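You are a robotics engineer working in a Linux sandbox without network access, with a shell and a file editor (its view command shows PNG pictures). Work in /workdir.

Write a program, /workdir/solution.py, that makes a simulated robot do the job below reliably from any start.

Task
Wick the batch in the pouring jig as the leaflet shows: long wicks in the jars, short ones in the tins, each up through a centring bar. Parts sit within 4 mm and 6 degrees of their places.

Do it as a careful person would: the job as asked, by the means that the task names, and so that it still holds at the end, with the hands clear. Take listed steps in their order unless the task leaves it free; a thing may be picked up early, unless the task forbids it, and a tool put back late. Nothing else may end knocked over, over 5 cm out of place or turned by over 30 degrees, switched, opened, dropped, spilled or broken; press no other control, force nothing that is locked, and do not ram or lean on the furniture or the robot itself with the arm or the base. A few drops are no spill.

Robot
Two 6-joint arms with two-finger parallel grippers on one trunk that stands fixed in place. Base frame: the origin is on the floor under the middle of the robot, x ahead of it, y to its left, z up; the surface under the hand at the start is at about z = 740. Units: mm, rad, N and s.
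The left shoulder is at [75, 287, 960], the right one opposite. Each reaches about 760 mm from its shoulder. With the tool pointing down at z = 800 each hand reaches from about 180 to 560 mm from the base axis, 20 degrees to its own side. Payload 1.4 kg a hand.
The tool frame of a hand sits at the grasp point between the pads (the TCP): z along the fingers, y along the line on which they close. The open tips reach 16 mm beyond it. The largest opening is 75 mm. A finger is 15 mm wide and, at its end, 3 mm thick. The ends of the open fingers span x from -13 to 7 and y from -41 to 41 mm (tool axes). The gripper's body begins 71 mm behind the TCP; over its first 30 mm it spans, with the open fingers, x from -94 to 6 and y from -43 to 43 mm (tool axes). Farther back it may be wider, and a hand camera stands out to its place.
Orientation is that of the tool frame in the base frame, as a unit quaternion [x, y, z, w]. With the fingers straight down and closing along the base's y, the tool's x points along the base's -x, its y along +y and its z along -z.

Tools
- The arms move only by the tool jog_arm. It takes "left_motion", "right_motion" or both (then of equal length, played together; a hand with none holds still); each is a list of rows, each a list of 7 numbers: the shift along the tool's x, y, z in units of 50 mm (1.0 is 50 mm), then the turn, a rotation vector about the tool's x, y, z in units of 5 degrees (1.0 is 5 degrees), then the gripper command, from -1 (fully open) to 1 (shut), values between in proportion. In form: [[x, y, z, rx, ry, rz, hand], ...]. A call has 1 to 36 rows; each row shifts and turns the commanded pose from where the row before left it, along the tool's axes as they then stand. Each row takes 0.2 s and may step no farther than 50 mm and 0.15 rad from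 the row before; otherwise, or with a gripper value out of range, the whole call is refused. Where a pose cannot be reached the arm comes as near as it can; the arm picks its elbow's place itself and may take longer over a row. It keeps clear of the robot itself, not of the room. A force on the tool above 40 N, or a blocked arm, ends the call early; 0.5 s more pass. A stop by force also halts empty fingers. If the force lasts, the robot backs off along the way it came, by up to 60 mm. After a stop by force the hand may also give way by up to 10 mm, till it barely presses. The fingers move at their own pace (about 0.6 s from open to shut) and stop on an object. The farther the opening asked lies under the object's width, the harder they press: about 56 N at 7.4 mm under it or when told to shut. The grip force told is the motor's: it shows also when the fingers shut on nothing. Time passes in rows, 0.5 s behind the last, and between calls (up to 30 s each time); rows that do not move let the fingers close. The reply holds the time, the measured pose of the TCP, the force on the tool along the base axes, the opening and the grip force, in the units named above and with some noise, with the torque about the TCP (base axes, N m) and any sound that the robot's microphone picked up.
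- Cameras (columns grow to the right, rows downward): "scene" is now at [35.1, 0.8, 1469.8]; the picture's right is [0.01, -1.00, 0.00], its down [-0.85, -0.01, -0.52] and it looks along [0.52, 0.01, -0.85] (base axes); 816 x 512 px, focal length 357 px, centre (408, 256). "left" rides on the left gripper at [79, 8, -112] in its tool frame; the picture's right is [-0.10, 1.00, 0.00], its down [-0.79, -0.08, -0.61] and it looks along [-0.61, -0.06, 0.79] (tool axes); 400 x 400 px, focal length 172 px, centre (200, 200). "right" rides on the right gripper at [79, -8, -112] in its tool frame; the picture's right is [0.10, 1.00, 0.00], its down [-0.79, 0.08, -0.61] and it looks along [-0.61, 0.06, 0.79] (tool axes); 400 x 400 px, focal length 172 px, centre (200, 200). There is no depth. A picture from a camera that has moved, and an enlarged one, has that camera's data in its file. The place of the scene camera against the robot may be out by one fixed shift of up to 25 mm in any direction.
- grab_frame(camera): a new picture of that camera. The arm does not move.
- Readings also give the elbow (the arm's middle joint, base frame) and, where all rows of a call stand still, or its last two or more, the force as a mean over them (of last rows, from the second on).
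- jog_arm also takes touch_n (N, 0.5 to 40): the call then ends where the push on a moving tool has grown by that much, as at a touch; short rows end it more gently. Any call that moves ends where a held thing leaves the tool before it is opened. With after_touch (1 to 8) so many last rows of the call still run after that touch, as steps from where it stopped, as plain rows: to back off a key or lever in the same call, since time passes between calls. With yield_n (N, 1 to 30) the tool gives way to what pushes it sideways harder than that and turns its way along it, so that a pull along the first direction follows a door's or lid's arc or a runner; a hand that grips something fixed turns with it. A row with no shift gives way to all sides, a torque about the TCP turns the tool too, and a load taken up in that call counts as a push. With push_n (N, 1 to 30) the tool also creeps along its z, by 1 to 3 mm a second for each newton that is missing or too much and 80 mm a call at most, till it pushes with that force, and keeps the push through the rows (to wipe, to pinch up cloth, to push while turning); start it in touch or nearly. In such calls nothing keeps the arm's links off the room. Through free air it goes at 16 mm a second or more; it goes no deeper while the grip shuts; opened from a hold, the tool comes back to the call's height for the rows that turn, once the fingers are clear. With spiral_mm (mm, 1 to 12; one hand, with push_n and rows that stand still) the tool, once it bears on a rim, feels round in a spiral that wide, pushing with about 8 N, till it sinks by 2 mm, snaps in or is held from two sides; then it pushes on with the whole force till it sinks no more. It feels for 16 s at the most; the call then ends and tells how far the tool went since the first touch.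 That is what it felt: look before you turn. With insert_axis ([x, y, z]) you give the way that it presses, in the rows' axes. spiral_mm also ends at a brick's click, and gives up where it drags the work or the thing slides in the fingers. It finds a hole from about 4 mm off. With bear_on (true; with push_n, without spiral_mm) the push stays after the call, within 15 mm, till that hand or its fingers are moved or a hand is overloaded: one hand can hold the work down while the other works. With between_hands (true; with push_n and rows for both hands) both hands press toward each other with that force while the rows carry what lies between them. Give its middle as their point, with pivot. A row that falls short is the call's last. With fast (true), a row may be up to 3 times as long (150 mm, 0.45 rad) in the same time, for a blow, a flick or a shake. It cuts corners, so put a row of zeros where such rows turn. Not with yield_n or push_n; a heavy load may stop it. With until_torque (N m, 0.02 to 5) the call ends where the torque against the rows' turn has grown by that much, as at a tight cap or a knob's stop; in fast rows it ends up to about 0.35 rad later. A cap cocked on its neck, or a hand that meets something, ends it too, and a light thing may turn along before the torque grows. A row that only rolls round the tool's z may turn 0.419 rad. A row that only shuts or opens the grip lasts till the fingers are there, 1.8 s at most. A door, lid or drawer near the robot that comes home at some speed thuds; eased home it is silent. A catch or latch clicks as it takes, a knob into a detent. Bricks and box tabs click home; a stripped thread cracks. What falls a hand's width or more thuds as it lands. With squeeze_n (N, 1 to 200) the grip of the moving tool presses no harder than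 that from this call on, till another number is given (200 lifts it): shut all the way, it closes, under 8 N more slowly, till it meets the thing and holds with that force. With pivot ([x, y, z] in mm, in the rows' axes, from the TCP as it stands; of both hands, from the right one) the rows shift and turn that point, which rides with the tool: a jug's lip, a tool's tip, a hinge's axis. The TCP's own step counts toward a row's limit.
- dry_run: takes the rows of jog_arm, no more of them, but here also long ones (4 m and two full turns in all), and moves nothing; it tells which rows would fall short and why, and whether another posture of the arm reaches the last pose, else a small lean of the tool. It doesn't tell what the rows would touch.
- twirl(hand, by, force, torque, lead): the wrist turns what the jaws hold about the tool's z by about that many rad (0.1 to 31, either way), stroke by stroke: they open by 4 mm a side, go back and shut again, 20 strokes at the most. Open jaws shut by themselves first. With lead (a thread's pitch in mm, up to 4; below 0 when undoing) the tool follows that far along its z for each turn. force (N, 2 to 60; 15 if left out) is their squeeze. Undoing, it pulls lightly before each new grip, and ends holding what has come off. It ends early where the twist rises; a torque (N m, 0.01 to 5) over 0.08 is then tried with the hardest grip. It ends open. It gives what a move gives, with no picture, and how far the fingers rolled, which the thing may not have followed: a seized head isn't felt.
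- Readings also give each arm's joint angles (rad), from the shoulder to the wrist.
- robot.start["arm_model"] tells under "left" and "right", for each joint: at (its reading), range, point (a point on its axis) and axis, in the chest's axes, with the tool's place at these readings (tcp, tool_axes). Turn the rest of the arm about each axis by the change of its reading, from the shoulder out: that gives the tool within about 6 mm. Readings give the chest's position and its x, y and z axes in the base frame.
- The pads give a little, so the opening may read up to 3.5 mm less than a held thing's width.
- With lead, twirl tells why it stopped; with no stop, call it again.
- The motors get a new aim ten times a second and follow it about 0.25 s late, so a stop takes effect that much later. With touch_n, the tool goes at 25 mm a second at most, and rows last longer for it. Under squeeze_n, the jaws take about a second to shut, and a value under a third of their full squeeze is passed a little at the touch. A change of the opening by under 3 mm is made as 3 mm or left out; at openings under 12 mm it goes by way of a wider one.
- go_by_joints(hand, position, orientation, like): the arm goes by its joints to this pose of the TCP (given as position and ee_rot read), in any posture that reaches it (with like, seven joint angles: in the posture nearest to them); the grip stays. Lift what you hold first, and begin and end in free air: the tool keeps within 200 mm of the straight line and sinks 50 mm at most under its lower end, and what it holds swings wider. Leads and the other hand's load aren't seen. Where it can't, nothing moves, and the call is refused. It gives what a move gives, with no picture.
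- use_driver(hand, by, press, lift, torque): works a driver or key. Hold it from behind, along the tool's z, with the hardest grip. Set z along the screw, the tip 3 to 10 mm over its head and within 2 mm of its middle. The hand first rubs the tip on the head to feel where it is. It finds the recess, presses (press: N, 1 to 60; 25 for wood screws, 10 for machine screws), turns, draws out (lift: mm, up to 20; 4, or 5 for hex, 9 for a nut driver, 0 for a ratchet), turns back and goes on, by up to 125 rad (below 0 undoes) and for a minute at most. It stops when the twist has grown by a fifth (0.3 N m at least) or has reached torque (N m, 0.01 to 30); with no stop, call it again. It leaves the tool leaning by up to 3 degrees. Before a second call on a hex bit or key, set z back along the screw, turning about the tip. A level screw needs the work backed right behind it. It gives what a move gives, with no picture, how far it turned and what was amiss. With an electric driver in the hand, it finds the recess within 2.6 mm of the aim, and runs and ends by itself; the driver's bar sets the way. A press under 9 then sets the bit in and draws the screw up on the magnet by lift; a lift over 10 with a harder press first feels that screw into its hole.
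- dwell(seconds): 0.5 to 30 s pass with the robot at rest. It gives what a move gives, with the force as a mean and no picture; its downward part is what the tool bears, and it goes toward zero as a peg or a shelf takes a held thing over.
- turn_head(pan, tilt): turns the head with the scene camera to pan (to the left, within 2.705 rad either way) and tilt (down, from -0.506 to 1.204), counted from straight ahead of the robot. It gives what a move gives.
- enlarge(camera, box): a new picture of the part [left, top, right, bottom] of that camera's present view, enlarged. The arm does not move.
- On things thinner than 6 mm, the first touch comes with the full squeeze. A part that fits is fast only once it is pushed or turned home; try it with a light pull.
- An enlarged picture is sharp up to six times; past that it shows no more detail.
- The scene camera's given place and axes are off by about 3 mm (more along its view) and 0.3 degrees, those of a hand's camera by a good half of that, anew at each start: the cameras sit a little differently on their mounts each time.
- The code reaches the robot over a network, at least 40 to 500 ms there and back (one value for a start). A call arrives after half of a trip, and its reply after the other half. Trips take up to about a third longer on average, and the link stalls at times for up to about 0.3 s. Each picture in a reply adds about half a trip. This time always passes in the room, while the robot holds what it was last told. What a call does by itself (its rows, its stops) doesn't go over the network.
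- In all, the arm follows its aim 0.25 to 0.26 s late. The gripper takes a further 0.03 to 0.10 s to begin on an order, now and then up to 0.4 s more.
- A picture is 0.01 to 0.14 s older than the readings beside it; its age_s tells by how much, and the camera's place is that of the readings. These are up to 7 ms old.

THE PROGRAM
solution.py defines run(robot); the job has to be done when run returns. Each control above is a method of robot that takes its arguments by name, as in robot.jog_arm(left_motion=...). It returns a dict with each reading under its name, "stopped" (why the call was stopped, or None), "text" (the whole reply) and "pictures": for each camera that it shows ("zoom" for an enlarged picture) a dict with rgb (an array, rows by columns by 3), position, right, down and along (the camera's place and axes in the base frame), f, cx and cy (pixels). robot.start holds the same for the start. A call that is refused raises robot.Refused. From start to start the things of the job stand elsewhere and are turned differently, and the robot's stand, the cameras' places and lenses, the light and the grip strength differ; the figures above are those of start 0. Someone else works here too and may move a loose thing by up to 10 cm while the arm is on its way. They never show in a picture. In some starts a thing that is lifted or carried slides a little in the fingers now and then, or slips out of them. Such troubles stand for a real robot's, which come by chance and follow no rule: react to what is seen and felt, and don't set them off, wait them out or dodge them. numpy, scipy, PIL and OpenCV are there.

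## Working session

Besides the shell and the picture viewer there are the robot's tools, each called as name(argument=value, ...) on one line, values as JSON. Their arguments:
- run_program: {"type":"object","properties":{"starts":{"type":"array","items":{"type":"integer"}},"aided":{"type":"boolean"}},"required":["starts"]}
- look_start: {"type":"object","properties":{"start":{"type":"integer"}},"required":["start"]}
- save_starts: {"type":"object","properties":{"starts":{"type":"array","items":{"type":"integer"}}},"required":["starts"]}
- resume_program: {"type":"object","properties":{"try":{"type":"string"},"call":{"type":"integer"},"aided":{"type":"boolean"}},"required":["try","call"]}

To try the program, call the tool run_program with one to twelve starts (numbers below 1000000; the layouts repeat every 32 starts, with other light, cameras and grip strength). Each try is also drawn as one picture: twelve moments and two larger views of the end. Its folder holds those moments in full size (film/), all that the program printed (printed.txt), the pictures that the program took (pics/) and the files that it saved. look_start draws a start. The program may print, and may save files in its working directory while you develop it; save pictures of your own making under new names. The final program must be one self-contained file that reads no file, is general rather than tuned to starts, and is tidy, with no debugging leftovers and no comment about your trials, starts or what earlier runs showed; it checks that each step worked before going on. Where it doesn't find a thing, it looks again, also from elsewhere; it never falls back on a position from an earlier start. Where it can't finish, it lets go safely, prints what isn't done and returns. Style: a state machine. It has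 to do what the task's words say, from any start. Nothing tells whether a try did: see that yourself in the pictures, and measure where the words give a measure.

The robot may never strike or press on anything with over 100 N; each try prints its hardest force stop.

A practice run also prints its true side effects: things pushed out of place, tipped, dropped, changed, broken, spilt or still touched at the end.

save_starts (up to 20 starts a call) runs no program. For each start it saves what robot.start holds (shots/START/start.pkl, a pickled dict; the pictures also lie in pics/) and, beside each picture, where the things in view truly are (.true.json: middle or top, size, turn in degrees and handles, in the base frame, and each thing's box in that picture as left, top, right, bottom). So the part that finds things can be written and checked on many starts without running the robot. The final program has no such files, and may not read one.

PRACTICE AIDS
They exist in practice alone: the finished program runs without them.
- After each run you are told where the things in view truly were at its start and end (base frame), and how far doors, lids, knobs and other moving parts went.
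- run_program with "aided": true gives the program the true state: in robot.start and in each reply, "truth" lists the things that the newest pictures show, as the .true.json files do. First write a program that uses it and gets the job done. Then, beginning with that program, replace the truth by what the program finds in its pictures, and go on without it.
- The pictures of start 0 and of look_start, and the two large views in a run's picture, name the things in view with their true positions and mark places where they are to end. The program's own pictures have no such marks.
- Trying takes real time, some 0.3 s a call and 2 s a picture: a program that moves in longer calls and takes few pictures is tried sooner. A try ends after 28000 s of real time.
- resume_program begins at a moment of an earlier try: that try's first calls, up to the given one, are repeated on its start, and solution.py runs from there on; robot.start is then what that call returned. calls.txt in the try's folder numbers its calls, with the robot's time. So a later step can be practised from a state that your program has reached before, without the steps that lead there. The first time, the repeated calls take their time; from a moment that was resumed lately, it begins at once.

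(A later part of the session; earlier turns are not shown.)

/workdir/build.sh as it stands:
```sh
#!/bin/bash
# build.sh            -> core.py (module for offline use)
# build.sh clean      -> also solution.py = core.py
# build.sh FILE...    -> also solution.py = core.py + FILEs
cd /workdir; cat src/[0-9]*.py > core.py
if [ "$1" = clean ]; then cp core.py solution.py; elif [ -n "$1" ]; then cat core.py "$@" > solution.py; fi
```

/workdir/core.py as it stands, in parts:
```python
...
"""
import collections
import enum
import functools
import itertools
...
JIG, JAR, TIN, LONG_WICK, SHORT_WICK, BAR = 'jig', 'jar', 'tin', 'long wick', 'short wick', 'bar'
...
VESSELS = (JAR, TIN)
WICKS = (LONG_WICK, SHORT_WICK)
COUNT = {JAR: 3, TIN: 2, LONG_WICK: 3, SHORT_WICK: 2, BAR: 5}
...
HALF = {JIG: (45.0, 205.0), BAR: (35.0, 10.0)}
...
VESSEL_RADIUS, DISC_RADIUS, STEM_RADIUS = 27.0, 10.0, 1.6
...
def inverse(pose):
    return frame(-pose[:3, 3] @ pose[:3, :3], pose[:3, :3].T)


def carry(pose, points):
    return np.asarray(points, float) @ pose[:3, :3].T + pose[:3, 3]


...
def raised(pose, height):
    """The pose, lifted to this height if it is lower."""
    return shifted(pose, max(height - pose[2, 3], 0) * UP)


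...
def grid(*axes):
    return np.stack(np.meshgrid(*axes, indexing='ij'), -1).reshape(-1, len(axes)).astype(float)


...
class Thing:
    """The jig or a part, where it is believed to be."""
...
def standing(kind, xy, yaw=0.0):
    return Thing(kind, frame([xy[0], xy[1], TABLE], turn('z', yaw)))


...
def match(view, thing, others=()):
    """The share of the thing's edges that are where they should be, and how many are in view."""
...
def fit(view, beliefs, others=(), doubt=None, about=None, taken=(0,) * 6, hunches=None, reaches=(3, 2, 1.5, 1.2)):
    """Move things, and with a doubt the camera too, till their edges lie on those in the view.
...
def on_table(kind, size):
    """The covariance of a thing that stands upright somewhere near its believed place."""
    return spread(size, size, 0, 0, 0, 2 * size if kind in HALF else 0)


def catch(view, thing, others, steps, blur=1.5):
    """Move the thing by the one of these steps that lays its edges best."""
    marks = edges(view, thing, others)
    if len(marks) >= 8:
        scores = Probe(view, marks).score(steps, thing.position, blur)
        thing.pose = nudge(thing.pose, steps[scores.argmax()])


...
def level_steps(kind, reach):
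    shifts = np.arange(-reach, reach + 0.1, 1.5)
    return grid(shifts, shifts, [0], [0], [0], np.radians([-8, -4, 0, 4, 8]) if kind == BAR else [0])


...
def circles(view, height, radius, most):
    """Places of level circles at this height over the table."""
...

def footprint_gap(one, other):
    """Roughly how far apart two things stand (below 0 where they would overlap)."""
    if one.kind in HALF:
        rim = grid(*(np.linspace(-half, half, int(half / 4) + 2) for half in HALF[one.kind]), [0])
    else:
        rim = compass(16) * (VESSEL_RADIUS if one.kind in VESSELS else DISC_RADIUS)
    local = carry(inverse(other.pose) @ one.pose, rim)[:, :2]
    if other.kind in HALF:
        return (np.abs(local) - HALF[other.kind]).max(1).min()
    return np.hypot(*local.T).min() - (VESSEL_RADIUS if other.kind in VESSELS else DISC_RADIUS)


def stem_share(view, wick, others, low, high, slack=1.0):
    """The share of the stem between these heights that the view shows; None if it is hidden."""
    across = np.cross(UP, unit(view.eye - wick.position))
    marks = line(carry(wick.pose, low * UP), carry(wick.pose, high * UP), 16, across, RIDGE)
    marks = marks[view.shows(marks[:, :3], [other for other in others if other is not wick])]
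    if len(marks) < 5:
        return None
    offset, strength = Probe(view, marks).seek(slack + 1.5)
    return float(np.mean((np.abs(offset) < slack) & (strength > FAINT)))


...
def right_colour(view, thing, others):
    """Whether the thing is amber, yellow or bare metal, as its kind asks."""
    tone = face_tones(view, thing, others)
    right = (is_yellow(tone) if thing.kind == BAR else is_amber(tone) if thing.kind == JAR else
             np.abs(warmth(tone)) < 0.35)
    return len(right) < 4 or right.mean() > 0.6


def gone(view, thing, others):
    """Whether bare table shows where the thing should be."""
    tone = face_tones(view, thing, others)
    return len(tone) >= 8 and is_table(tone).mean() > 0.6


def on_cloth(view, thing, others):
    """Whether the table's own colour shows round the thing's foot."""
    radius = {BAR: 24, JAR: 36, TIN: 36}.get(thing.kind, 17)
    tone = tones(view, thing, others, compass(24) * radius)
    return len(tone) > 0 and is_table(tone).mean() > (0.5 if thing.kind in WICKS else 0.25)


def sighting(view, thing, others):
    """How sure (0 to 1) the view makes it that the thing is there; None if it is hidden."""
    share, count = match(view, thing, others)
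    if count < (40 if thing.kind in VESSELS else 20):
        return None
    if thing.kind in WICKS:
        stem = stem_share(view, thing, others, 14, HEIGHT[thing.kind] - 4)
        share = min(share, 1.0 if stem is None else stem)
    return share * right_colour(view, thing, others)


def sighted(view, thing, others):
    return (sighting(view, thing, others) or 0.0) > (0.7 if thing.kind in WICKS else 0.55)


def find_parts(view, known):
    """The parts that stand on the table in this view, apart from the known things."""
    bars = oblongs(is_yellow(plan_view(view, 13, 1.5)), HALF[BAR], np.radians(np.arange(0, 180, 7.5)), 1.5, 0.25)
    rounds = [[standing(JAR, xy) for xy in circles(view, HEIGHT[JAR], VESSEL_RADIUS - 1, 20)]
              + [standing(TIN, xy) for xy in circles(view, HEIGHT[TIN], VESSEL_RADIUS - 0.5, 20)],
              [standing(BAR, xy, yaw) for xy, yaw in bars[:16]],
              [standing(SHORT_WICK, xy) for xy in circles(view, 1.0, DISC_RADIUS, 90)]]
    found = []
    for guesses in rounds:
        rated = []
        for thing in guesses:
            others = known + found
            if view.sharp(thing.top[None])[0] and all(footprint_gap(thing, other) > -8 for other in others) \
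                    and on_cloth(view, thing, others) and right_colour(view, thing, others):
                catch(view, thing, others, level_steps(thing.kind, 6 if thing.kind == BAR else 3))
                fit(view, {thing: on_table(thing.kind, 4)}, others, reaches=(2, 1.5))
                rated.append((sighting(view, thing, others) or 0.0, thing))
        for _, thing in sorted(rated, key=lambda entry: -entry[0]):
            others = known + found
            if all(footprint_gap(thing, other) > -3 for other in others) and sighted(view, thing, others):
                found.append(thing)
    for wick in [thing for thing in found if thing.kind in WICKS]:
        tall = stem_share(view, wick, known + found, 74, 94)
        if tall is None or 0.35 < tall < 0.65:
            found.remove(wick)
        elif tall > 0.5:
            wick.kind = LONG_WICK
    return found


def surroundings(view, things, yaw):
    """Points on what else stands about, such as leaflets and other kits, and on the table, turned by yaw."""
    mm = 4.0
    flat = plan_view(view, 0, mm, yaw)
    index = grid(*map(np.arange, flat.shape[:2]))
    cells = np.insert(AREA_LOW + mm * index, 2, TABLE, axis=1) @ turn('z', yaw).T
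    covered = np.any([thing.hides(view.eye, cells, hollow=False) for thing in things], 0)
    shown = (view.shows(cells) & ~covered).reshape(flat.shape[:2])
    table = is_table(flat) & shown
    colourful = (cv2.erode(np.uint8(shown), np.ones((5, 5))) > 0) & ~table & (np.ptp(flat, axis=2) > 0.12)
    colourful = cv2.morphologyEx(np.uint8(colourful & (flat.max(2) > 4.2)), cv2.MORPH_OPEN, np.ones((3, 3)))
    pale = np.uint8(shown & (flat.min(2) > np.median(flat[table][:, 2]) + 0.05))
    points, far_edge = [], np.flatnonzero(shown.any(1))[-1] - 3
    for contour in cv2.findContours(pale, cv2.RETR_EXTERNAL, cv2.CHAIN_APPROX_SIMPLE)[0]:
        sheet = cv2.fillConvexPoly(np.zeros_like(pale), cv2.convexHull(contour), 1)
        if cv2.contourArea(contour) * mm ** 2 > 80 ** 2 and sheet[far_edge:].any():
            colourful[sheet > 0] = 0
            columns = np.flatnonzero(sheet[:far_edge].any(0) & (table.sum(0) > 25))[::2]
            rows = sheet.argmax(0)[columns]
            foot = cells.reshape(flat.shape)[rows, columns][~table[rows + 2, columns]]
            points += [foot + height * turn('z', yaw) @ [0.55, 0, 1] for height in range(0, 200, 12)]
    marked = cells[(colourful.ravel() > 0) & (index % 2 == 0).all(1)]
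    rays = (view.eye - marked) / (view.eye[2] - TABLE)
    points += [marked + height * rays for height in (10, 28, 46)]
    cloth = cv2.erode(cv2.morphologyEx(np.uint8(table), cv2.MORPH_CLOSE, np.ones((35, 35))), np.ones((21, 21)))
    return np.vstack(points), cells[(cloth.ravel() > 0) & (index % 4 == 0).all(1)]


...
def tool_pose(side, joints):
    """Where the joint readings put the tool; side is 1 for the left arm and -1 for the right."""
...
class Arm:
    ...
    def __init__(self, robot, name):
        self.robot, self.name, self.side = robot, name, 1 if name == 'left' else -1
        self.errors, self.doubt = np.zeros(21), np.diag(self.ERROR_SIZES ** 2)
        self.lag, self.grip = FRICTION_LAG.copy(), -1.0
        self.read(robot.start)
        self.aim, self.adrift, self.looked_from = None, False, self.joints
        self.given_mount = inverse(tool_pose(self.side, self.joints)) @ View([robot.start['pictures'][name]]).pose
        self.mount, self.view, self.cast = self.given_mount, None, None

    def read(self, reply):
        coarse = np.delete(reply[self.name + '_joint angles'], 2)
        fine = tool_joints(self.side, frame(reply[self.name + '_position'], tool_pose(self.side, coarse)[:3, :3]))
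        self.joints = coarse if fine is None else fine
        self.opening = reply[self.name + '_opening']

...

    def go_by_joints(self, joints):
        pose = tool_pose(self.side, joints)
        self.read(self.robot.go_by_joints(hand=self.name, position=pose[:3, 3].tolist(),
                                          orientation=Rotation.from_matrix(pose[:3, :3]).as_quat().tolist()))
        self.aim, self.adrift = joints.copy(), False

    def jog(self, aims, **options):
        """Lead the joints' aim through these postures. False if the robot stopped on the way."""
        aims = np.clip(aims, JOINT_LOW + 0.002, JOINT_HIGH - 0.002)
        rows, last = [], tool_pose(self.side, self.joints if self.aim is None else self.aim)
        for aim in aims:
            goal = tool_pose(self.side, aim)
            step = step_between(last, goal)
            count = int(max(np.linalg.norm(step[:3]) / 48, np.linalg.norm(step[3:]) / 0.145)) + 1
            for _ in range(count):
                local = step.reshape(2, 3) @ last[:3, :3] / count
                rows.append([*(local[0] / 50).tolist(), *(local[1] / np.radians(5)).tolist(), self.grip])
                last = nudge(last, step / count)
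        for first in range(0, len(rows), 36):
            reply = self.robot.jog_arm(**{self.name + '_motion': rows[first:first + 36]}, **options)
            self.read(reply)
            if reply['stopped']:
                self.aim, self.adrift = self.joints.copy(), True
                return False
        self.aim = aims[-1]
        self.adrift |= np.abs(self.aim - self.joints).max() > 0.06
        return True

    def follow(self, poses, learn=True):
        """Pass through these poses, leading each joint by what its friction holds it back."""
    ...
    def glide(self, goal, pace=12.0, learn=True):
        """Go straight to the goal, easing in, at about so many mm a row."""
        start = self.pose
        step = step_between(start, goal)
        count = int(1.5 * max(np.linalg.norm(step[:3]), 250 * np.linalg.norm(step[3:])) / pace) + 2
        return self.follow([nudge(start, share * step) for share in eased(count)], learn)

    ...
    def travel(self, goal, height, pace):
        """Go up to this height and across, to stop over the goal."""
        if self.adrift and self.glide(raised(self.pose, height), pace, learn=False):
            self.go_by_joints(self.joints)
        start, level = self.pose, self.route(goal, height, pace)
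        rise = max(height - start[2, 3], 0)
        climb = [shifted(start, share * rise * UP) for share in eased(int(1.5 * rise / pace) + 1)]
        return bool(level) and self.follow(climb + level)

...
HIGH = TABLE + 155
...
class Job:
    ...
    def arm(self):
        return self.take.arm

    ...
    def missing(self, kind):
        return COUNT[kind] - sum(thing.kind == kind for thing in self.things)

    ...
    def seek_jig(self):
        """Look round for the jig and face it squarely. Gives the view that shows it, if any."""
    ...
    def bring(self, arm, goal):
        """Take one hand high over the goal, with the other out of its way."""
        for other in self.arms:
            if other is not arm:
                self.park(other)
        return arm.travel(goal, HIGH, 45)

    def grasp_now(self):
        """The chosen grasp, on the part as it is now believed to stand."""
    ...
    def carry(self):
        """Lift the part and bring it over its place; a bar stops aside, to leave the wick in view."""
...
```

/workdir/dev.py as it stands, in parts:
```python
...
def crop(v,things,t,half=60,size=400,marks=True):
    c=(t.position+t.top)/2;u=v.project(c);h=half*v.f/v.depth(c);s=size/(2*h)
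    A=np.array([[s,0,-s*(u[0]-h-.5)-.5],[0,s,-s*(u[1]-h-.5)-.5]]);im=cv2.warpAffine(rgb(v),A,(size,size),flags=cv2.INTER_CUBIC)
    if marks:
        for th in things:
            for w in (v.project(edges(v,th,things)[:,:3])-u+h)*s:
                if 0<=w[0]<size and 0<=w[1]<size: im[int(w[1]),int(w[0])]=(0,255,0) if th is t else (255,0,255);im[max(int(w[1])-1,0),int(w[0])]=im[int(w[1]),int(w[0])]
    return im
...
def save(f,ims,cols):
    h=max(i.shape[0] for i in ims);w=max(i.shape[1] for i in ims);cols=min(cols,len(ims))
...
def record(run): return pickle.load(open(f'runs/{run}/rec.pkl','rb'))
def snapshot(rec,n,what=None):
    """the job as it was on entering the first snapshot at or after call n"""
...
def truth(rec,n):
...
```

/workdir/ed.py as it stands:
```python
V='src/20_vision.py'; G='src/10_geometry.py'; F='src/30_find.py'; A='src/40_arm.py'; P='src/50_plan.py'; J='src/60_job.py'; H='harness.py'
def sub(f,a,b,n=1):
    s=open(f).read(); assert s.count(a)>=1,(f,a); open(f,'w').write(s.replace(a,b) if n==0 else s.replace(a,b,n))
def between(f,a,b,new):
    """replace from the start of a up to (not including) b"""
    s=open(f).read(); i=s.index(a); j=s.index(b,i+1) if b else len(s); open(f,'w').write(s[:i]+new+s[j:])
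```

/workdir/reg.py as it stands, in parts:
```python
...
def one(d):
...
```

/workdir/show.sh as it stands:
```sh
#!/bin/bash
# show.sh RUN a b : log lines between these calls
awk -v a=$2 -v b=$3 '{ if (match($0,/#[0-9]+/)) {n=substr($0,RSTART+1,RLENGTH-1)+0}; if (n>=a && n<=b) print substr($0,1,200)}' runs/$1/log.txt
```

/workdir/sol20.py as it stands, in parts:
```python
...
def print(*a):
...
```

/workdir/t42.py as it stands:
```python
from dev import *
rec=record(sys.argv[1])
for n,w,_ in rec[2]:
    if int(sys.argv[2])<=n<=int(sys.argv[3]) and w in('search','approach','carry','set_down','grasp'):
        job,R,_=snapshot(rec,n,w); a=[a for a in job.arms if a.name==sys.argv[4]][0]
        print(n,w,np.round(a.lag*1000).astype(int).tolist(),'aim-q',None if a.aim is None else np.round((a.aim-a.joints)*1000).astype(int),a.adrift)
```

```bash
cd /workdir; export OMP_NUM_THREADS=1 OPENBLAS_NUM_THREADS=1; python - <<'EOF'
from ed import *
between(F,'def footprint_gap','def stem_share','''def footprint_gap(one, other):
    """Roughly how far apart two things stand (below 0 where they would overlap)."""
    (half, radius), (other_half, other_radius) = (footprint(thing.kind) for thing in (one, other))
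    points = grid(*(np.linspace(-size, size, int(size / 3) + 1) for size in half), [0])
    beyond = np.abs(carry(inverse(other.pose) @ one.pose, points)[:, :2]) - other_half
    return (np.hypot(*np.maximum(beyond, 0).T) + np.minimum(beyond.max(1), 0)).min() - radius - other_radius


''')
sub(F,'def footprint_gap','''def footprint(kind):
    """What the thing covers of the table: the half sizes of an oblong, and a margin round it."""
    return (HALF[kind], 0.0) if kind in HALF else ((0, 0), VESSEL_RADIUS if kind in VESSELS else DISC_RADIUS)


def footprint_gap''')
sub(F,"    return len(right) < 4 or right.mean() > 0.6","    return len(right) < 4 or right.mean() > (0.4 if thing.kind == JAR else 0.6)")
sub(F,"    return share * right_colour(view, thing, others)","    return 0.0 if gone(view, thing, others) else share")
sub(F,"            if all(footprint_gap(thing, other) > -3 for other in others) and sighted(view, thing, others):",
"            if all(footprint_gap(thing, other) > -3 for other in others) and sighted(view, thing, others) \\\n                    and right_colour(view, thing, others):")
EOF
./build.sh; time python reg.py watch_part 'runs/020_*'; cat t22.py; cat t40.py
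```

```text
540
('020_start70', 154, 'jar', False, False, 0.03, 0.0, 1.0)
('020_start71', 137, 'jar', False, False, 0.05, 0.0, 1.0)
('020_start71', 147, 'jar', False, True, 0.95, 0.54, 0.04)
('020_start71', 157, 'jar', False, True, 0.95, 0.54, 0.04)
('020_start73', 294, 'jar', False, True, 0.94, 0.5, 0.04)
('020_start73', 388, 'jar', False, False, 0.54, 0.92, 0.0)
('020_start73', 399, 'jar', False, False, 0.4, 0.96, 0.0)
('020_start73', 410, 'jar', False, False, 0.31, 1.0, 0.0)
('020_start73', 420, 'jar', False, False, 0.9, 1.0, 0.0)
('020_start73', 430, 'jar', False, False, 0.85, 1.0, 0.0)
('020_start73', 442, 'jar', False, False, 0.89, 1.0, 0.0)
('020_start73', 452, 'jar', False, False, 1.0, 0.96, 0.0)
('020_start73', 462, 'jar', False, False, 0.55, 1.0, 0.0)
('020_start73', 473, 'jar', False, False, 0.78, 0.96, 0.0)
('020_start73', 484, 'jar', False, False, 0.26, 0.96, 0.0)
('020_start73', 495, 'jar', False, False, 0.18, 0.96, 0.0)
('020_start75', 76, 'tin', False, False, 0.0, 0.0, 1.0)
('020_start81', 163, 'jar', False, False, 0.08, 0.0, 1.0)
# survey views of runs with the found things: RUN[:n]
from dev import *
ims=[]
for a in sys.argv[1:]:
    run,n=(a+':0').split(':')[:2]; rec=record(run); n=int(n)
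    def tiles(n):
        while not (rec[1][n][0]=='enlarge' and rec[1][n][1]['camera']=='scene'): n+=1
        return View([reply(l[2])['pictures']['zoom'] for l in rec[1][n:n+6]])
    v=tiles(0); g=v.pose; v.tone-=colour_cast(v); jig=find_jig(v); fix=v.pose@inverse(g); known=[jig]
    if n:
        job,R,_=snapshot(rec,n,'survey'); v=tiles(R.n); v.pose=fix@v.pose; v.tone-=colour_cast(v); known=[jig]+sum(job.stacks,[])
    t0=time.time(); F=find_parts(v,known); ar,cl=surroundings(v,F+known,heading(jig.pose))
    print(a,dict(collections.Counter(t.kind for t in F)),colour_cast(tiles(0)),len(ar),ar[:,2].max(),'%.1fs'%(time.time()-t0))
    im=overlay(v,F+known)
    for u in v.project(ar[::3]): cv2.circle(im,(int(u[0]),int(u[1])),2,(255,0,0),-1)
    ims.append(cv2.resize(im,None,fx=800/im.shape[1],fy=800/im.shape[1],interpolation=cv2.INTER_AREA))
save('v/m.png',ims,2)
# find_parts on hand views of a run (first look at each part), with that part forgotten
from dev import *
rec=record(sys.argv[1]); ims=[]; last=None
for k,(n,w,_) in enumerate(rec[2]):
    if w=='watch_part' and rec[2][k-1][1]=='approach':
        job,R,_=snapshot(rec,n,w); arm,part=job.arm,job.part; job.loose.remove(part)
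        v=arm.look(carry(part.pose,skin(part.kind))); arm.locate(v,job.things); t0=time.process_time(); F=find_parts(v,job.things)
        print(n,part.kind,'tilt %.0f'%np.degrees(job.take.style.tilt),[(f.kind,np.round(f.position-part.position)[:2]) for f in F],'%.1fs'%(time.process_time()-t0))
real	1m28.932s
user	2m42.145s
sys	0m1.959s
```

```bash
cd /workdir; export OMP_NUM_THREADS=1 OPENBLAS_NUM_THREADS=1; ./show.sh 020_start73 20 140 | cut -c1-170; python t42.py 020_start73 30 140 left; python t42.py 020_start73 30 140 right
```

```text
  #21 cal left [ 0.6 -1.3  1.3 -1.  -0.2 -0.4]
  #24 cal left [-0.9  0.4 -0.4  0.1 -0.2  0.5]
  #28 cal right [-11.2  -2.2  -1.8   3.1  -0.1  -0.2]
  #31 cal right [-1.7 -0.1  1.8 -0.7 -0.9 -0.1]
  #34 cal right [-0.8  1.5  0.3  0.6  0.6  0.4]
  #37 cal right [-0.3  0.  -0.5  0.5 -0.1 -0.4]
#41 SEARCH [ 228.1 -393.  1004.7] [ 2.7 -0.4  0.8  0.3 -0.2  0. ] {'jar': 3, 'tin': 2, 'bar': 5, 'short wick': 2, 'long wick': 2} 9723.0
#45 SEARCH [492.1 130.7 963.4] [-1.1 -1.4  2.3 -0.7  0.2 -0.1] {'jar': 3, 'tin': 2, 'bar': 5, 'short wick': 2, 'long wick': 2} 8474.0
#48 SEARCH [484.8 300.1 960.5] [ 2.9 -2.1  1.9 -0.9 -0.2 -0.1] {'jar': 3, 'tin': 2, 'bar': 5, 'short wick': 2, 'long wick': 2} 7673.0
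#52 SEARCH [ 179.2 -150.4 1003.5] [-0.2  0.6 -1.5 -0.2  0.1 -0.3] {'jar': 3, 'tin': 2, 'bar': 5, 'short wick': 2, 'long wick': 2} 6720.0
#55 SEARCH [ 229.5 -354.9 1007.5] [-1.8  2.5  1.   0.7 -0.1  0.1] {'jar': 3, 'tin': 2, 'bar': 5, 'short wick': 2, 'long wick': 2} 5871.0
#61 SEARCH [ 280.4  227.8 1003.8] [ 0.  -0.3  1.4 -0.3  0.1  0.3] {'jar': 3, 'tin': 2, 'bar': 5, 'short wick': 2, 'long wick': 2} 5069.0
#66 SEARCH [ 472.1 -347.6 1007.4] [-0.   0.3 -1.3  0.6  0.3 -0. ] {'jar': 3, 'tin': 2, 'bar': 5, 'short wick': 2, 'long wick': 2} 4070.0
#70 SEARCH [ 253.8  265.5 1009.8] FAILED {'jar': 3, 'tin': 2, 'bar': 5, 'short wick': 2, 'long wick': 2} 3390.0
#74 SEARCH [ 255.1 -280.3 1007.1] [ 0.3  0.1  0.3 -0.3 -0.6 -0.1] {'jar': 3, 'tin': 2, 'bar': 5, 'short wick': 2, 'long wick': 2} 3032.0
#78 SEARCH [ 291.4  113.6 1004.6] [-0.2  1.  -1.   0.2  0.   0.2] {'jar': 3, 'tin': 2, 'bar': 5, 'short wick': 2, 'long wick': 2} 2702.0
#82 SEARCH [ 223.6 -205.1 1004.7] [ 0.6 -0.8  0.4  0.  -0.3 -0.1] {'jar': 3, 'tin': 2, 'bar': 5, 'short wick': 2, 'long wick': 2} 2367.0
#86 SEARCH [ 349.9  233.2 1008.1] [ 1.4 -0.4  0.9 -0.5 -0.1  0.3] {'jar': 3, 'tin': 2, 'bar': 5, 'short wick': 2, 'long wick': 2} 2026.0
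#89 SEARCH [ 260.3  -85.5 1002.8] [ 1.1 -0.2 -5.   1.2  0.2  0.1] {'jar': 3, 'tin': 2, 'bar': 5, 'short wick': 2, 'long wick': 2} 1821.0
#93 SEARCH [330.3 -48.4 985.5] [ 0.2 -1.8 -2.3 -0.4  0.   0. ] {'jar': 3, 'tin': 2, 'bar': 5, 'short wick': 2, 'long wick': 2} 1614.0
#96 SEARCH [ 410.8 -440.2 1005.3] [ 1.4  2.   0.4  0.5 -0.2  0.2] {'jar': 3, 'tin': 2, 'bar': 5, 'short wick': 2, 'long wick': 3} 1384.0
#96 t=231 CHOOSE bar at [ 274.7 -251.5] -> [280.  -23.8 740. ] right tilt 0 az 36/120 open 40 gap 15/14
  #99 part True s=1.0 loc [ 0.6  0.1  0.9  0.2 -0.2 -0.1] |  true-est [-0.3  0.2 -0. ] tilt 0/0.0 yaw 0.4
  #102 part True s=0.99 loc [ 0.6  0.2  0.1  0.1 -0.1  0.1] |  true-est [-0.   0.3 -0. ] tilt 0/0.0 yaw 0.4
  #103 settle True n=0 from [-1.3  0.7  0.1] to [-1.3  0.7  0.1 -0.2  0.2  0.1]
  #106 part True s=1.0 loc [-0.   0.3  0.2 -0.1  0.   0.1] |  true-est [-0.  0. -0.] tilt 0/0.0 yaw 0.4
  #106 settle True n=0 from [-0.4 -0.4 -0.3] to [-0.4 -0.4 -0.3  0.1  0.2  0.2]
  #110 load True s=1.0 loc [ 0.3  0.2  0.   0.  -0.   0.1] | hold [-0.6  0.1 17.8] axis [  0.1   0.2 -57.3] open 19.6 fits 1.00/1.00 true-est [-0.5 -0.2  0.1] tilt 0/0.2 
  #113 load True s=0.85 loc [ 1.4 -2.3 -2.3 -0.5  0.3 -0.3] | hold [-0.6  0.2 17.8] axis [ -0.    0.2 -57.3] open 19.6 fits 0.85/0.84 true-est [-0.6 -0.7 -0. ] tilt 1/0.4
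  #116 load True s=0.98 loc [ 0.2 -0.4 -0.5 -0.2 -0.  -0.1] | hold [-0.4  0.1 17.8] axis [ -0.2   0.2 -57.3] open 19.6 fits 0.98/1.00 true-est [-0.3 -0.4  0. ] tilt 0/0.2
  #120 settle True n=4 from [-0.5  0.7  5. ] to [ 0.3  0.5  0.4 -0.2 -0.1 -0.4]
  #121 glide [-0.8  0.2  1.7 -0.  -0.1  0.2] F [1.1 2.  3.8]
  #125 check True s=0.99 loc [-0.  -0.4 -0.3 -0.1 -0.   0.1] | off [-0.5 -0.3  0.   0.  -0.   0.5] top [-0.5 -0.3  0. ] fits 0.99/0.99 tip None true-est [-0.3 -0.4 -0. ] 
#125 t=278 CHOOSE tin at [ 465.4 -256.2] -> 1 right tilt 0 az -30/135 open 74 gap 14/6
  #128 part True s=0.84 loc [ 0.7  0.9  0.  -0.  -0.2  0.3] |  true-est [-0.7 -0.8  0. ] tilt 0/0.0
  #131 part True s=0.87 loc [-0.2 -0.5  1.   0.3 -0.2  0.1] |  true-est [-1. -1.  0.] tilt 0/0.0
  #132 settle True n=0 from [0.1 0.3 0.2] to [ 0.1  0.3  0.2  0.1 -0.1  0.1]
  #135 part True s=0.86 loc [ 0.3 -1.7 -0.1  0.   0.  -0.2] |  true-est [-0.8 -1.2  0. ] tilt 0/0.0
  #135 settle True n=0 from [ 0.2 -1.2  0.9] to [ 0.2 -1.2  0.9 -0.1 -0.2  0.1]
  #139 load True s=0.85 loc [-0.2 -0.2 -0.5  0.1 -0.1  0. ] | hold [-0.2  0.4 27.4] axis [ -0.1  -0.3 -57.3] open 52.4 fits 0.85/0.86 true-est [-0.3 -0.3 -0.3] tilt 0/0.2
38 search [[-6, -10, -16, -10, -6, -7], [5, 14, 7, 9, 6, 6]] aim-q [-9 -3 -2 10  6  3] False
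41 search [[-6, -10, -16, -10, -6, -7], [5, 14, 7, 9, 6, 6]] aim-q [-9 -3 -2 10  6  3] False
45 search [[-6, -10, -14, -10, -6, -9], [3, 12, 7, 9, 6, 6]] aim-q [ -2   0   1  14  -7 -16] False
48 search [[-4, -12, -14, -10, -6, -9], [3, 12, 8, 9, 6, 7]] aim-q [ -1 -25  15 -12   4  11] False
52 search [[-2, -12, -14, -10, -6, -9], [3, 12, 9, 9, 6, 9]] aim-q [  5 -13  10   8   6  18] False
55 search [[-2, -12, -14, -10, -6, -9], [3, 12, 9, 9, 6, 9]] aim-q [  5 -13  10   8   6  18] False
61 search [[-2, -10, -14, -8, -4, -7], [4, 12, 7, 9, 6, 9]] aim-q [ 9  6 -6  4  5  2] False
66 search [[-2, -10, -13, -8, -4, -7], [4, 10, 7, 9, 5, 9]] aim-q [ -1   4 -11   9   3  10] False
70 search [[-2, -10, -13, -9, -4, -7], [6, 10, 9, 9, 5, 11]] aim-q [ 24 -13  23 -12  -3  52] False
74 search [[-4, -10, -11, -9, -4, -5], [6, 8, 9, 7, 5, 11]] aim-q [-21 -13  29  -9   3   1] False
78 search [[-4, -10, -11, -10, -3, -3], [4, 8, 7, 7, 5, 11]] aim-q [ -7  18 -19 -10   3  12] False
82 search [[-6, -10, -9, -10, -3, -3], [4, 8, 7, 5, 3, 12]] aim-q [-21 -13  19  -1   0  14] False
86 search [[-6, -10, -9, -11, -3, -2], [2, 9, 6, 5, 3, 12]] aim-q [-12  14   3 -12  -6   2] False
89 search [[-6, -10, -11, -11, -3, -4], [0, 11, 6, 7, 3, 12]] aim-q [-27  43 -61  27   3 -12] False
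93 search [[-8, -12, -11, -11, -3, -4], [0, 11, 8, 6, 2, 14]] aim-q [-15 -22  25   4  -2  22] False
96 search [[-8, -12, -11, -11, -3, -4], [0, 11, 8, 6, 2, 14]] aim-q [-15 -22  25   4  -2  22] False
96 approach [[-8, -12, -11, -11, -3, -4], [0, 11, 8, 6, 2, 14]] aim-q [-15 -22  25   4  -2  22] False
102 grasp [[-8, -12, -11, -11, -3, -4], [0, 11, 8, 6, 2, 14]] aim-q [-15 -22  25   4  -2  22] False
107 carry [[-8, -12, -11, -11, -3, -4], [0, 11, 8, 6, 2, 14]] aim-q [-15 -22  25   4  -2  22] False
120 set_down [[-8, -12, -11, -11, -3, -4], [0, 11, 8, 6, 2, 14]] aim-q [-15 -22  25   4  -2  22] False
125 approach [[-8, -12, -11, -11, -3, -4], [0, 11, 8, 6, 2, 14]] aim-q [-15 -22  25   4  -2  22] False
131 grasp [[-8, -12, -11, -11, -3, -4], [0, 11, 8, 6, 2, 14]] aim-q [-15 -22  25   4  -2  22] False
136 carry [[-8, -12, -11, -11, -3, -4], [0, 11, 8, 6, 2, 14]] aim-q [-15 -22  25   4  -2  22] False
38 search [[-3, -11, -16, -9, -4, -6], [7, 10, 10, 10, 6, 8]] aim-q [ -3  -7 -20  13  -4  10] False
41 search [[-3, -11, -16, -7, -4, -6], [6, 10, 8, 10, 5, 7]] aim-q [ 3 -8  3  2  2  4] False
45 search [[-3, -11, -15, -7, -5, -6], [6, 9, 8, 10, 5, 7]] aim-q [ -3   5 -13   7  -6  -8] False
48 search [[-3, -11, -15, -7, -5, -6], [6, 9, 8, 10, 5, 7]] aim-q [ -3   5 -13   7  -6  -8] False
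52 search [[-3, -11, -15, -6, -5, -6], [5, 9, 8, 10, 5, 7]] aim-q [ 3  7  8 -5  3 -3] False
55 search [[-3, -9, -15, -6, -5, -6], [5, 9, 7, 8, 5, 7]] aim-q [-1  1  5  5 -8 -3] False
61 search [[-3, -9, -13, -6, -5, -6], [5, 9, 7, 7, 5, 6]] aim-q [-4  8 -9  5 -5  4] False
66 search [[-3, -9, -11, -6, -5, -4], [6, 10, 7, 5, 5, 6]] aim-q [ 8 10  3 -7  5  4] False
70 search [[-5, -7, -11, -6, -5, -4], [6, 10, 5, 7, 5, 5]] aim-q [-11   0  -5  11  -5   0] False
74 search [[-5, -5, -11, -5, -5, -4], [7, 10, 5, 7, 6, 7]] aim-q [ 9 -1  6 -4  7 12] False
78 search [[-6, -5, -13, -5, -4, -5], [7, 12, 5, 8, 6, 7]] aim-q [ -7  15 -27  12  -3 -10] False
82 search [[-6, -5, -13, -6, -4, -5], [8, 10, 7, 8, 6, 8]] aim-q [ 9  1 13 -8  5 13] False
86 search [[-7, -7, -14, -6, -5, -6], [8, 10, 7, 9, 6, 8]] aim-q [-11 -12 -15  10  -8  -7] False
89 search [[-7, -7, -14, -6, -5, -6], [8, 10, 7, 9, 6, 8]] aim-q [-11 -12 -15  10  -8  -7] False
93 search [[-7, -7, -12, -6, -5, -6], [6, 8, 7, 9, 6, 6]] aim-q [ -3  -7  22 -11   6   4] False
96 search [[-6, -9, -12, -6, -6, -7], [6, 8, 9, 7, 6, 6]] aim-q [ -1 -19  22  -1  -8  -7] False
96 approach [[-6, -9, -12, -6, -6, -7], [6, 8, 9, 7, 6, 6]] aim-q [ -1 -19  22  -1  -8  -7] False
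102 grasp [[-6, -10, -12, -5, -6, -7], [6, 6, 9, 7, 6, 7]] aim-q [ 7  0 13 -7  7  7] False
107 carry [[-6, -10, -12, -6, -6, -7], [6, 6, 9, 7, 6, 7]] aim-q [-2  5  6 -1  0 -4] False
120 set_down [[-6, -11, -9, -6, -6, -7], [7, 7, 8, 6, 6, 7]] aim-q [  5 -19  10  -1   2   1] False
125 approach [[-6, -11, -11, -6, -6, -7], [7, 7, 8, 8, 6, 7]] aim-q [  4 -14 -14  10  -3   2] False
131 grasp [[-6, -11, -10, -4, -6, -7], [7, 9, 6, 8, 6, 6]] aim-q [-6 15 -1  5 -2  4] False
136 carry [[-6, -11, -10, -4, -6, -7], [7, 9, 6, 8, 6, 6]] aim-q [ 5 10 -5  6  1  6] False
```

```bash
cd /workdir; export OMP_NUM_THREADS=1 OPENBLAS_NUM_THREADS=1; python - <<'EOF'
from ed import *
sub(G,"import collections\n","import collections\nimport contextlib\n")
sub(A,"        self.aim, self.adrift, self.looked_from = None, False, self.joints","        self.aim, self.looked_from = None, self.joints")
between(A,"    def go_by_joints","    def jog(",'''    def go_by_joints(self, joints):
        pose = tool_pose(self.side, joints)
        self.read(self.robot.go_by_joints(hand=self.name, position=pose[:3, 3].tolist(),
                                          orientation=Rotation.from_matrix(pose[:3, :3]).as_quat().tolist(),
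                                          like=np.insert(joints, 2, 0).tolist()))
        self.aim = joints.copy()

    def renew_aim(self):
        """Give the joints' aim outright, since the sum of many rows can drift from it."""
        with contextlib.suppress(self.robot.Refused):
            self.go_by_joints(self.aim)

''')
sub(A,"                self.aim, self.adrift = self.joints.copy(), True\n","                self.aim = self.joints.copy()\n")
sub(A,"        self.adrift |= np.abs(self.aim - self.joints).max() > 0.06\n","")
sub(A,"""        if self.adrift and self.glide(raised(self.pose, height), pace, learn=False):
            self.go_by_joints(self.joints)
""","")
sub(A,"self.follow(climb + level)","self.follow(climb + level, learn=False)")
sub(J,"        return arm.travel(goal, HIGH, 45)\n\n    def grasp_now","""        if not arm.travel(goal, HIGH, 45):
            return False
        arm.renew_aim()
        return True

    def grasp_now""")
EOF
./build.sh; cat > t45.py <<'EOF'
from dev import *
rec=record('020_start73'); job,R,_=snapshot(rec,0,'survey')
v=job.seek_jig(); F=find_parts(v,[job.jig]); T=[job.jig]+F
c=circles(v,1.0,DISC_RADIUS,90); k=np.linalg.norm(c-(459,-359),axis=1).argmin(); print(len(c),k,c[k])
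w=standing(SHORT_WICK,c[k]); print(on_cloth(v,w,T),right_colour(v,w,T))
catch(v,w,T,level_steps(w.kind,3)); fit(v,{w:on_table(w.kind,4)},T,reaches=(2,1.5)); print(w.position,sighting(v,w,T),match(v,w,T),stem_share(v,w,T,14,66),stem_share(v,w,T,74,94))
save('v/m.png',[crop(v,T+[w],w,80,500),crop(v,T+[w],w,80,500,False)],2)
EOF
python t45.py
```

```text
Traceback (most recent call last):
  File "/workdir/t45.py", line 3, in <module>
    v=job.seek_jig(); F=find_parts(v,[job.jig]); T=[job.jig]+F
  File "/workdir/core.py", line 1417, in seek_jig
    self.turn_head(pan)
    ~~~~~~~~~~~~~~^^^^^
  File "/workdir/core.py", line 1410, in turn_head
    self.robot.turn_head(pan=float(pan), tilt=1.0)
    ~~~~~~~~~~~~~~~~~~~~^^^^^^^^^^^^^^^^^^^^^^^^^^
  File "/workdir/dev.py", line 45, in call
    nm,k,r=s.log[s.n]; assert nm==name,(s.n,nm,name); s.n+=1
                              ^^^^^^^^
AssertionError: (0, 'go_by_joints', 'turn_head')
```

View /workdir/v/m.png

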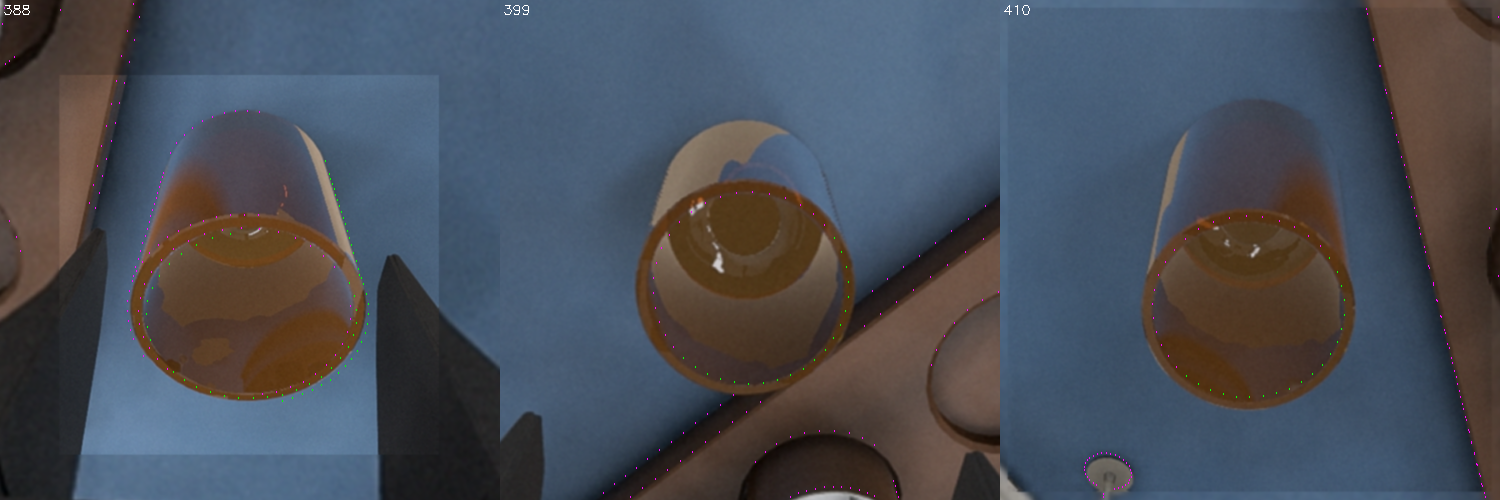

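```bash
cd /workdir; export OMP_NUM_THREADS=1 OPENBLAS_NUM_THREADS=1; sed -i 's/^v=job.seek_jig()/R.n=2; v=job.seek_jig()/' t45.py; python t45.py
```

```text
90 3 [ 451. -363.]
True True
[ 450.48 -363.02  740.  ] 1.0 (1.0, 29) None None
```

View /workdir/v/m.png

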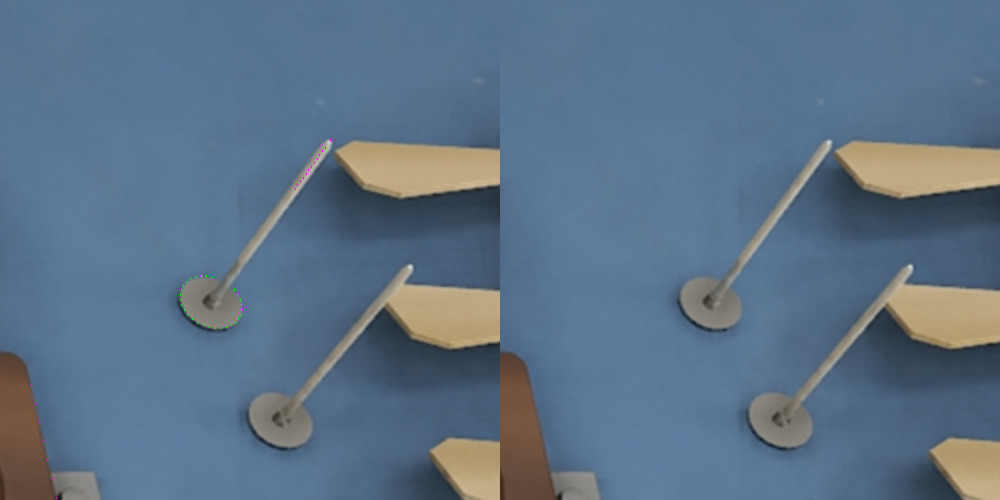

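```bash
cd /workdir; export OMP_NUM_THREADS=1 OPENBLAS_NUM_THREADS=1; python - <<'EOF'
from ed import *
between(F,"    for wick in [thing for thing in found if thing.kind in WICKS]:","def surroundings",'''    return tell_lengths(view, found, known)


''')
sub(F,"def find_parts(",'''def tell_lengths(view, found, known):
    """The found parts with their wicks told apart: by the stem, else by what is still missing."""
    told, unclear = [], []
    for thing in found:
        tall = stem_share(view, thing, known + found, 74, 94) if thing.kind in WICKS else 0.0
        (unclear if tall is None or 0.35 < tall < 0.65 else told).append(thing)
        thing.kind = LONG_WICK if tall and tall > 0.5 else thing.kind
    wanted = [kind for kind in WICKS if sum(thing.kind == kind for thing in known + told) < COUNT[kind]]
    return told + [Thing(wanted[0], thing.pose) for thing in unclear if len(wanted) == 1]


def find_parts(''')
EOF
./build.sh; python t22.py 020_start73; grep -n -B6 -A8 STOPPED runs/015_start12/log.txt | cut -c1-220;  grep -n -B6 -A8 STOPPED runs/020_start74/log.txt | cut -c1-220; cat t33.py
```

```text
020_start73 {'jar': 3, 'tin': 2, 'bar': 5, 'short wick': 2, 'long wick': 3} [0.04 0.04 0.04] 2500 932.0 2.2s
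46-  #138 part True s=0.93 loc [ 0.6 -0.7  0.5  0.1  0.1  0. ] |  true-est [-0.2 -0.1 -0. ] tilt 0/0.0
47-  #141 part True s=0.92 loc [ 0.1 -0.   0.2  0.1  0.  -0. ] |  true-est [-0.1 -0.2 -0. ] tilt 0/0.0
48-  #142 settle True n=0 from [-0.4  0.6 -0.4] to [-0.4  0.6 -0.4  0.3  0.2  0. ]
49-  #145 part True s=0.88 loc [ 0.1 -0.1 -0.4  0.1 -0.1  0. ] |  true-est [ 0.2 -0.3 -0. ] tilt 0/0.0
50-  #145 settle True n=0 from [ 0.5  1.1 -0.4] to [ 0.5  1.1 -0.4  0.3 -0.   0.1]
51-  #149 load True s=0.87 loc [ 0.   0.2 -0.6  0.  -0.1  0. ] | hold [-1.4  0.1 50.6] axis [  0.4  -0.  -57.3] open 53.5 fits 0.64/0.87 true-est [ 0.3 -0.   0.2] tilt 0/0.4
52:>>> #150 STOPPED stopped in row 6 (right hand): the held thing left the tool; the commanded pose is now the measured one
53->>> #150 TEXT ['stopped in row 6 (right hand): the held thing left the tool; the commanded pose is now the measured one']
54->>> #151 Setback: the jar has left the fingers
55-#160 SURVEY {'jar': 1, 'bar': 5, 'short wick': 2, 'long wick': 3} [1, 1, 0, 1, 0]
56-#160 t=234 CHOOSE jar at [545.2 -30.6] -> 2 right tilt 32 az 30/60 open 74 gap 31/14
57-  #163 part True s=0.95 loc [-0.5 -0.9  0.1 -0.2  0.2 -0.1] |  true-est [0.3 0.6 0. ] tilt 0/0.0
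58-  #166 part True s=0.94 loc [-0.7  0.8 -0.3  0.1  0.1  0.2] |  true-est [0.2 1.  0. ] tilt 0/0.0
59-  #167 settle True n=0 from [ 0.1 -0.3 -0.8] to [ 0.1 -0.3 -0.8  0.  -0.   0.1]
60-  #170 part True s=0.86 loc [ 0.1  0.3 -0.1 -0.2 -0.1 -0. ] |  true-est [0.1 0.5 0. ] tilt 0/0.0
58-  #167 part True s=0.93 loc [ 0.1 -0.2  0.6 -0.3 -0.1 -0.2] |  true-est [ 0.4 -0.4 -0. ] tilt 0/0.0
59-  #170 part True s=0.95 loc [ 0.1 -0.4  0.4 -0.2 -0.3 -0.1] |  true-est [ 0.8 -0.6 -0. ] tilt 0/0.0
60-  #171 settle True n=0 from [-0.5 -0.6  0.4] to [-0.5 -0.6  0.4 -0.1 -0.1  0.1]
61-  #174 part True s=0.89 loc [ 0.   1.3 -0.3 -0.1 -0.2  0.1] |  true-est [ 0.7 -0.4 -0. ] tilt 0/0.0
62-  #174 settle True n=0 from [-0.1  1.3  0.8] to [-0.1  1.3  0.8 -0.2 -0.2  0.1]
63-  #178 load True s=0.89 loc [-0.3  0.4 -0.3  0.  -0.1  0. ] | hold [-0.6 -0.2 54.4] axis [  0.2   0.2 -57.3] open 53.4 fits 0.89/0.86 true-est [ 0.5 -0.8 -0.2] tilt 0/0.4
64:>>> #179 STOPPED stopped in row 6 (left hand): the held thing left the tool; the commanded pose is now the measured one
65-TEXT ['stopped in row 6 (left hand): the held thing left the tool; the commanded pose is now the measured one']
66->>> #180 Setback: the jar has left the fingers
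67-#189 SURVEY {'bar': 5, 'short wick': 2, 'long wick': 3} [1, 1, 1, 1, 0]
68-#192 SEARCH [ 249.8  381.5 1003.4] FAILED {'bar': 5, 'short wick': 2, 'long wick': 3} 7972.0
69-#196 SEARCH [ 218.1 -161.9 1013.4] [ 2.1  0.5  6.   0.2 -0.2 -0.2] {'bar': 5, 'short wick': 2, 'long wick': 3} 7068.0
70-#200 SEARCH [ 181.9  403.7 1009.1] [-0.5 -0.1  0.8 -0.3 -0.3  0.1] {'bar': 5, 'short wick': 2, 'long wick': 3} 6184.0
71-#203 SEARCH [ 316.3   84.3 1007.7] [ 0.4  0.2 -0.9  0.2 -0.   0.1] {'bar': 5, 'short wick': 2, 'long wick': 3} 5207.0
72-#208 SEARCH [ 520.3  241.1 1006.1] [-0.6 -1.2 -0.1 -0.1 -0.  -0.1] {'bar': 5, 'short wick': 2, 'long wick': 3} 4608.0
from dev import *
ims=[]
for a in sys.argv[1:]:
    run,ns=a.split(':'); rec=record(run)
    for n in ns.split(','): ims.append(label(cv2.resize(pic(rec,int(n)),(400,400),interpolation=cv2.INTER_AREA),'       '+run))
save('v/m.png',ims,4)
```

```bash
cd /workdir; export OMP_NUM_THREADS=1 OPENBLAS_NUM_THREADS=1; python - <<'EOF'
from dev import *
for run,n,side in (('015_start12',150,'right'),('020_start74',179,'left')):
    rec=record(run)
    for k in range(n-5,n+2):
        nm,kw,r=rec[1][k-1]
        print(run,k,nm,r.get('t'),r.get(side+'_position'),r.get(side+'_opening'),r.get(side+'_gripper_force'))
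        if k==n: print(np.array(kw[side+'_motion'])[:12]*[50,50,50,5,5,5,1]); print(r['text'][:1500])
    for k in (n-1,n+10):
        print([(t['centre'],t['tilt'],t['yaw']) for t in truth(rec,k) if t['name']=='amber jar'])
EOF
```

```text
015_start12 145 enlarge None None None None
015_start12 146 jog_arm 221.3 [505.7, -175.1, 793.0] 53.5 21.8
015_start12 147 jog_arm 223.2 [505.1, -175.6, 814.8] 53.5 22.4
015_start12 148 grab_frame None None None None
015_start12 149 enlarge None None None None
015_start12 150 jog_arm 226.2 [504.0, -176.7, 872.3] 30.8 0.1
[[  0.18  -0.52  -5.54   0.07   0.03  -0.     1.  ]
 [ -0.12   0.11 -19.69  -0.    -0.     0.     1.  ]
 [ -0.11   0.09 -19.68  -0.    -0.    -0.     1.  ]
 [ -0.04   0.03  -8.15  -0.    -0.    -0.     1.  ]
 [ -0.    -0.     0.    -0.    -0.    -0.     1.  ]
 [ -4.58 -10.82   4.7    0.2    0.04  -0.01   1.  ]
 [ -3.15  -9.48  -0.05   0.03  -0.02   0.03   1.  ]
 [ -2.76  -9.86  -0.06   0.03  -0.02   0.03   1.  ]
 [ -0.52  -9.41  -0.56  -0.25   0.62   0.03   1.  ]
 [ -1.87 -10.49  -0.16   0.01   0.02   0.03   1.  ]
 [ -1.45 -10.81  -0.16   0.01   0.02   0.03   1.  ]
 [ -1.03 -11.11  -0.17   0.01   0.02   0.03   1.  ]]
t: 226.2
left_position: [172.6, 528.7, 1032.3]
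left_ee_rot: [-0.522, 0.85, 0.038, 0.054]
left_force: [0.5, 0.1, -0.3]
left_ft_torque: [-0.02, 0.04, 0.01]
left_opening: 74.4
left_gripper_force: 0.1
left_joint angles: [-1.107, 0.0, 0.0, 1.602, 1.407, 1.58, -0.005]
left_elbow: [69.0, 318.1, 1223.9]
right_position: [504.0, -176.7, 872.3]
right_ee_rot: [0.493, 0.87, 0.007, 0.007]
right_force: [-4.2, -0.8, -0.9]
right_ft_torque: [-0.03, -0.07, 0.05]
right_opening: 30.8
right_gripper_force: 0.1
right_joint angles: [0.18, 0.85, 0.0, 1.047, 1.223, 1.567, 1.211]
right_elbow: [275.1, -261.2, 1134.0]
right joints allow a turn about the tool's z of: [0.698, -3.316]
chest position: [-0.0, -0.0, 960.0]
chest axes: [[1.0, 0.0, 0.0], [0.0, 1.0, 0.0], [0.0, 0.0, 1.0]]
head pan, tilt: [0.0, 1.0]
stopped in row 6 (right hand): the held thing left the tool; the commanded pose is now the measured one
015_start12 151 jog_arm 227.8 [504.1, -176.4, 872.4] 74.6 0.0
[([434.0, 80.0, 787.0], 0, 94.0), ([552.0, -24.0, 774.0], 0, -2.0), ([507.0, -178.0, 795.0], 0, 101.0)]
[([434.0, 80.0, 787.0], 0, 94.0), ([552.0, -24.0, 774.0], 0, -2.0), ([592.0, -217.0, 767.0], 90, 81.0)]
020_start74 174 enlarge None None None None
020_start74 175 jog_arm 289.9 [268.8, 416.4, 795.4] 53.4 22.6
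020_start74 176 jog_arm 291.8 [269.4, 416.6, 820.9] 53.4 22.8
020_start74 177 grab_frame None None None None
020_start74 178 enlarge None None None None
020_start74 179 jog_arm 295.4 [269.4, 416.7, 894.0] 33.3 0.1
[[ -0.9    0.17  -7.29   0.    -0.14  -0.     1.  ]
 [ -0.17   0.46 -18.01   0.    -0.    -0.     1.  ]
 [ -0.19   0.57 -22.23  -0.     0.     0.     1.  ]
 [ -0.15   0.46 -17.96   0.     0.    -0.     1.  ]
 [ -0.05   0.17  -6.85  -0.     0.    -0.     1.  ]
 [  0.     0.     0.    -0.     0.    -0.     1.  ]
 [ -6.26 -15.01   5.15   0.01   1.3   -0.49   1.  ]
 [ -7.19 -14.07  -0.14   0.03  -0.03  -0.53   1.  ]
 [ -6.01 -16.64  -0.25   0.68   0.09  -0.53   1.  ]
 [ -5.3  -15.53  -0.04   0.07   0.01  -0.53   1.  ]
 [ -4.32 -16.11  -0.04   0.07   0.02  -0.53   1.  ]
 [ -3.29 -16.62  -0.04   0.07   0.02  -0.53   1.  ]]
t: 295.4
left_position: [269.4, 416.7, 894.0]
left_ee_rot: [-0.253, 0.967, 0.013, 0.006]
left_force: [-0.1, -0.3, 0.6]
left_ft_torque: [-0.02, -0.02, -0.02]
left_opening: 33.3
left_gripper_force: 0.1
left_joint angles: [-0.494, 0.087, 0.0, 2.08, 0.955, 1.593, 0.016]
left_elbow: [97.9, 319.8, 1222.8]
right_position: [175.1, -524.1, 1031.6]
right_ee_rot: [0.52, 0.851, -0.037, 0.059]
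right_force: [0.8, 0.3, 0.2]
right_ft_torque: [0.0, 0.0, 0.03]
right_opening: 73.6
right_gripper_force: 0.0
right_joint angles: [-1.096, -0.017, 0.0, 1.623, 1.398, 1.573, 0.0]
right_elbow: [67.1, -314.2, 1224.0]
left joints allow a turn about the tool's z of: [2.094, -2.094]
chest position: [-0.1, -0.2, 959.9]
chest axes: [[1.0, 0.0, 0.0], [0.0, 1.0, 0.0], [0.0, 0.0, 1.0]]
head pan, tilt: [-0.002, 0.998]
stopped in row 6 (left hand): the held thing left the tool; the commanded pose is now the measured one
020_start74 180 jog_arm 297.0 [269.4, 416.7, 894.0] 73.9 0.1
[([271.0, 414.0, 799.0], 0, -130.0), ([384.0, 280.0, 787.0], 0, -80.0), ([384.0, 120.0, 787.0], 0, 79.0)]
[([281.0, 358.0, 767.0], 90, -144.0), ([384.0, 280.0, 787.0], 0, -80.0), ([384.0, 120.0, 787.0], 0, 79.0)]
```

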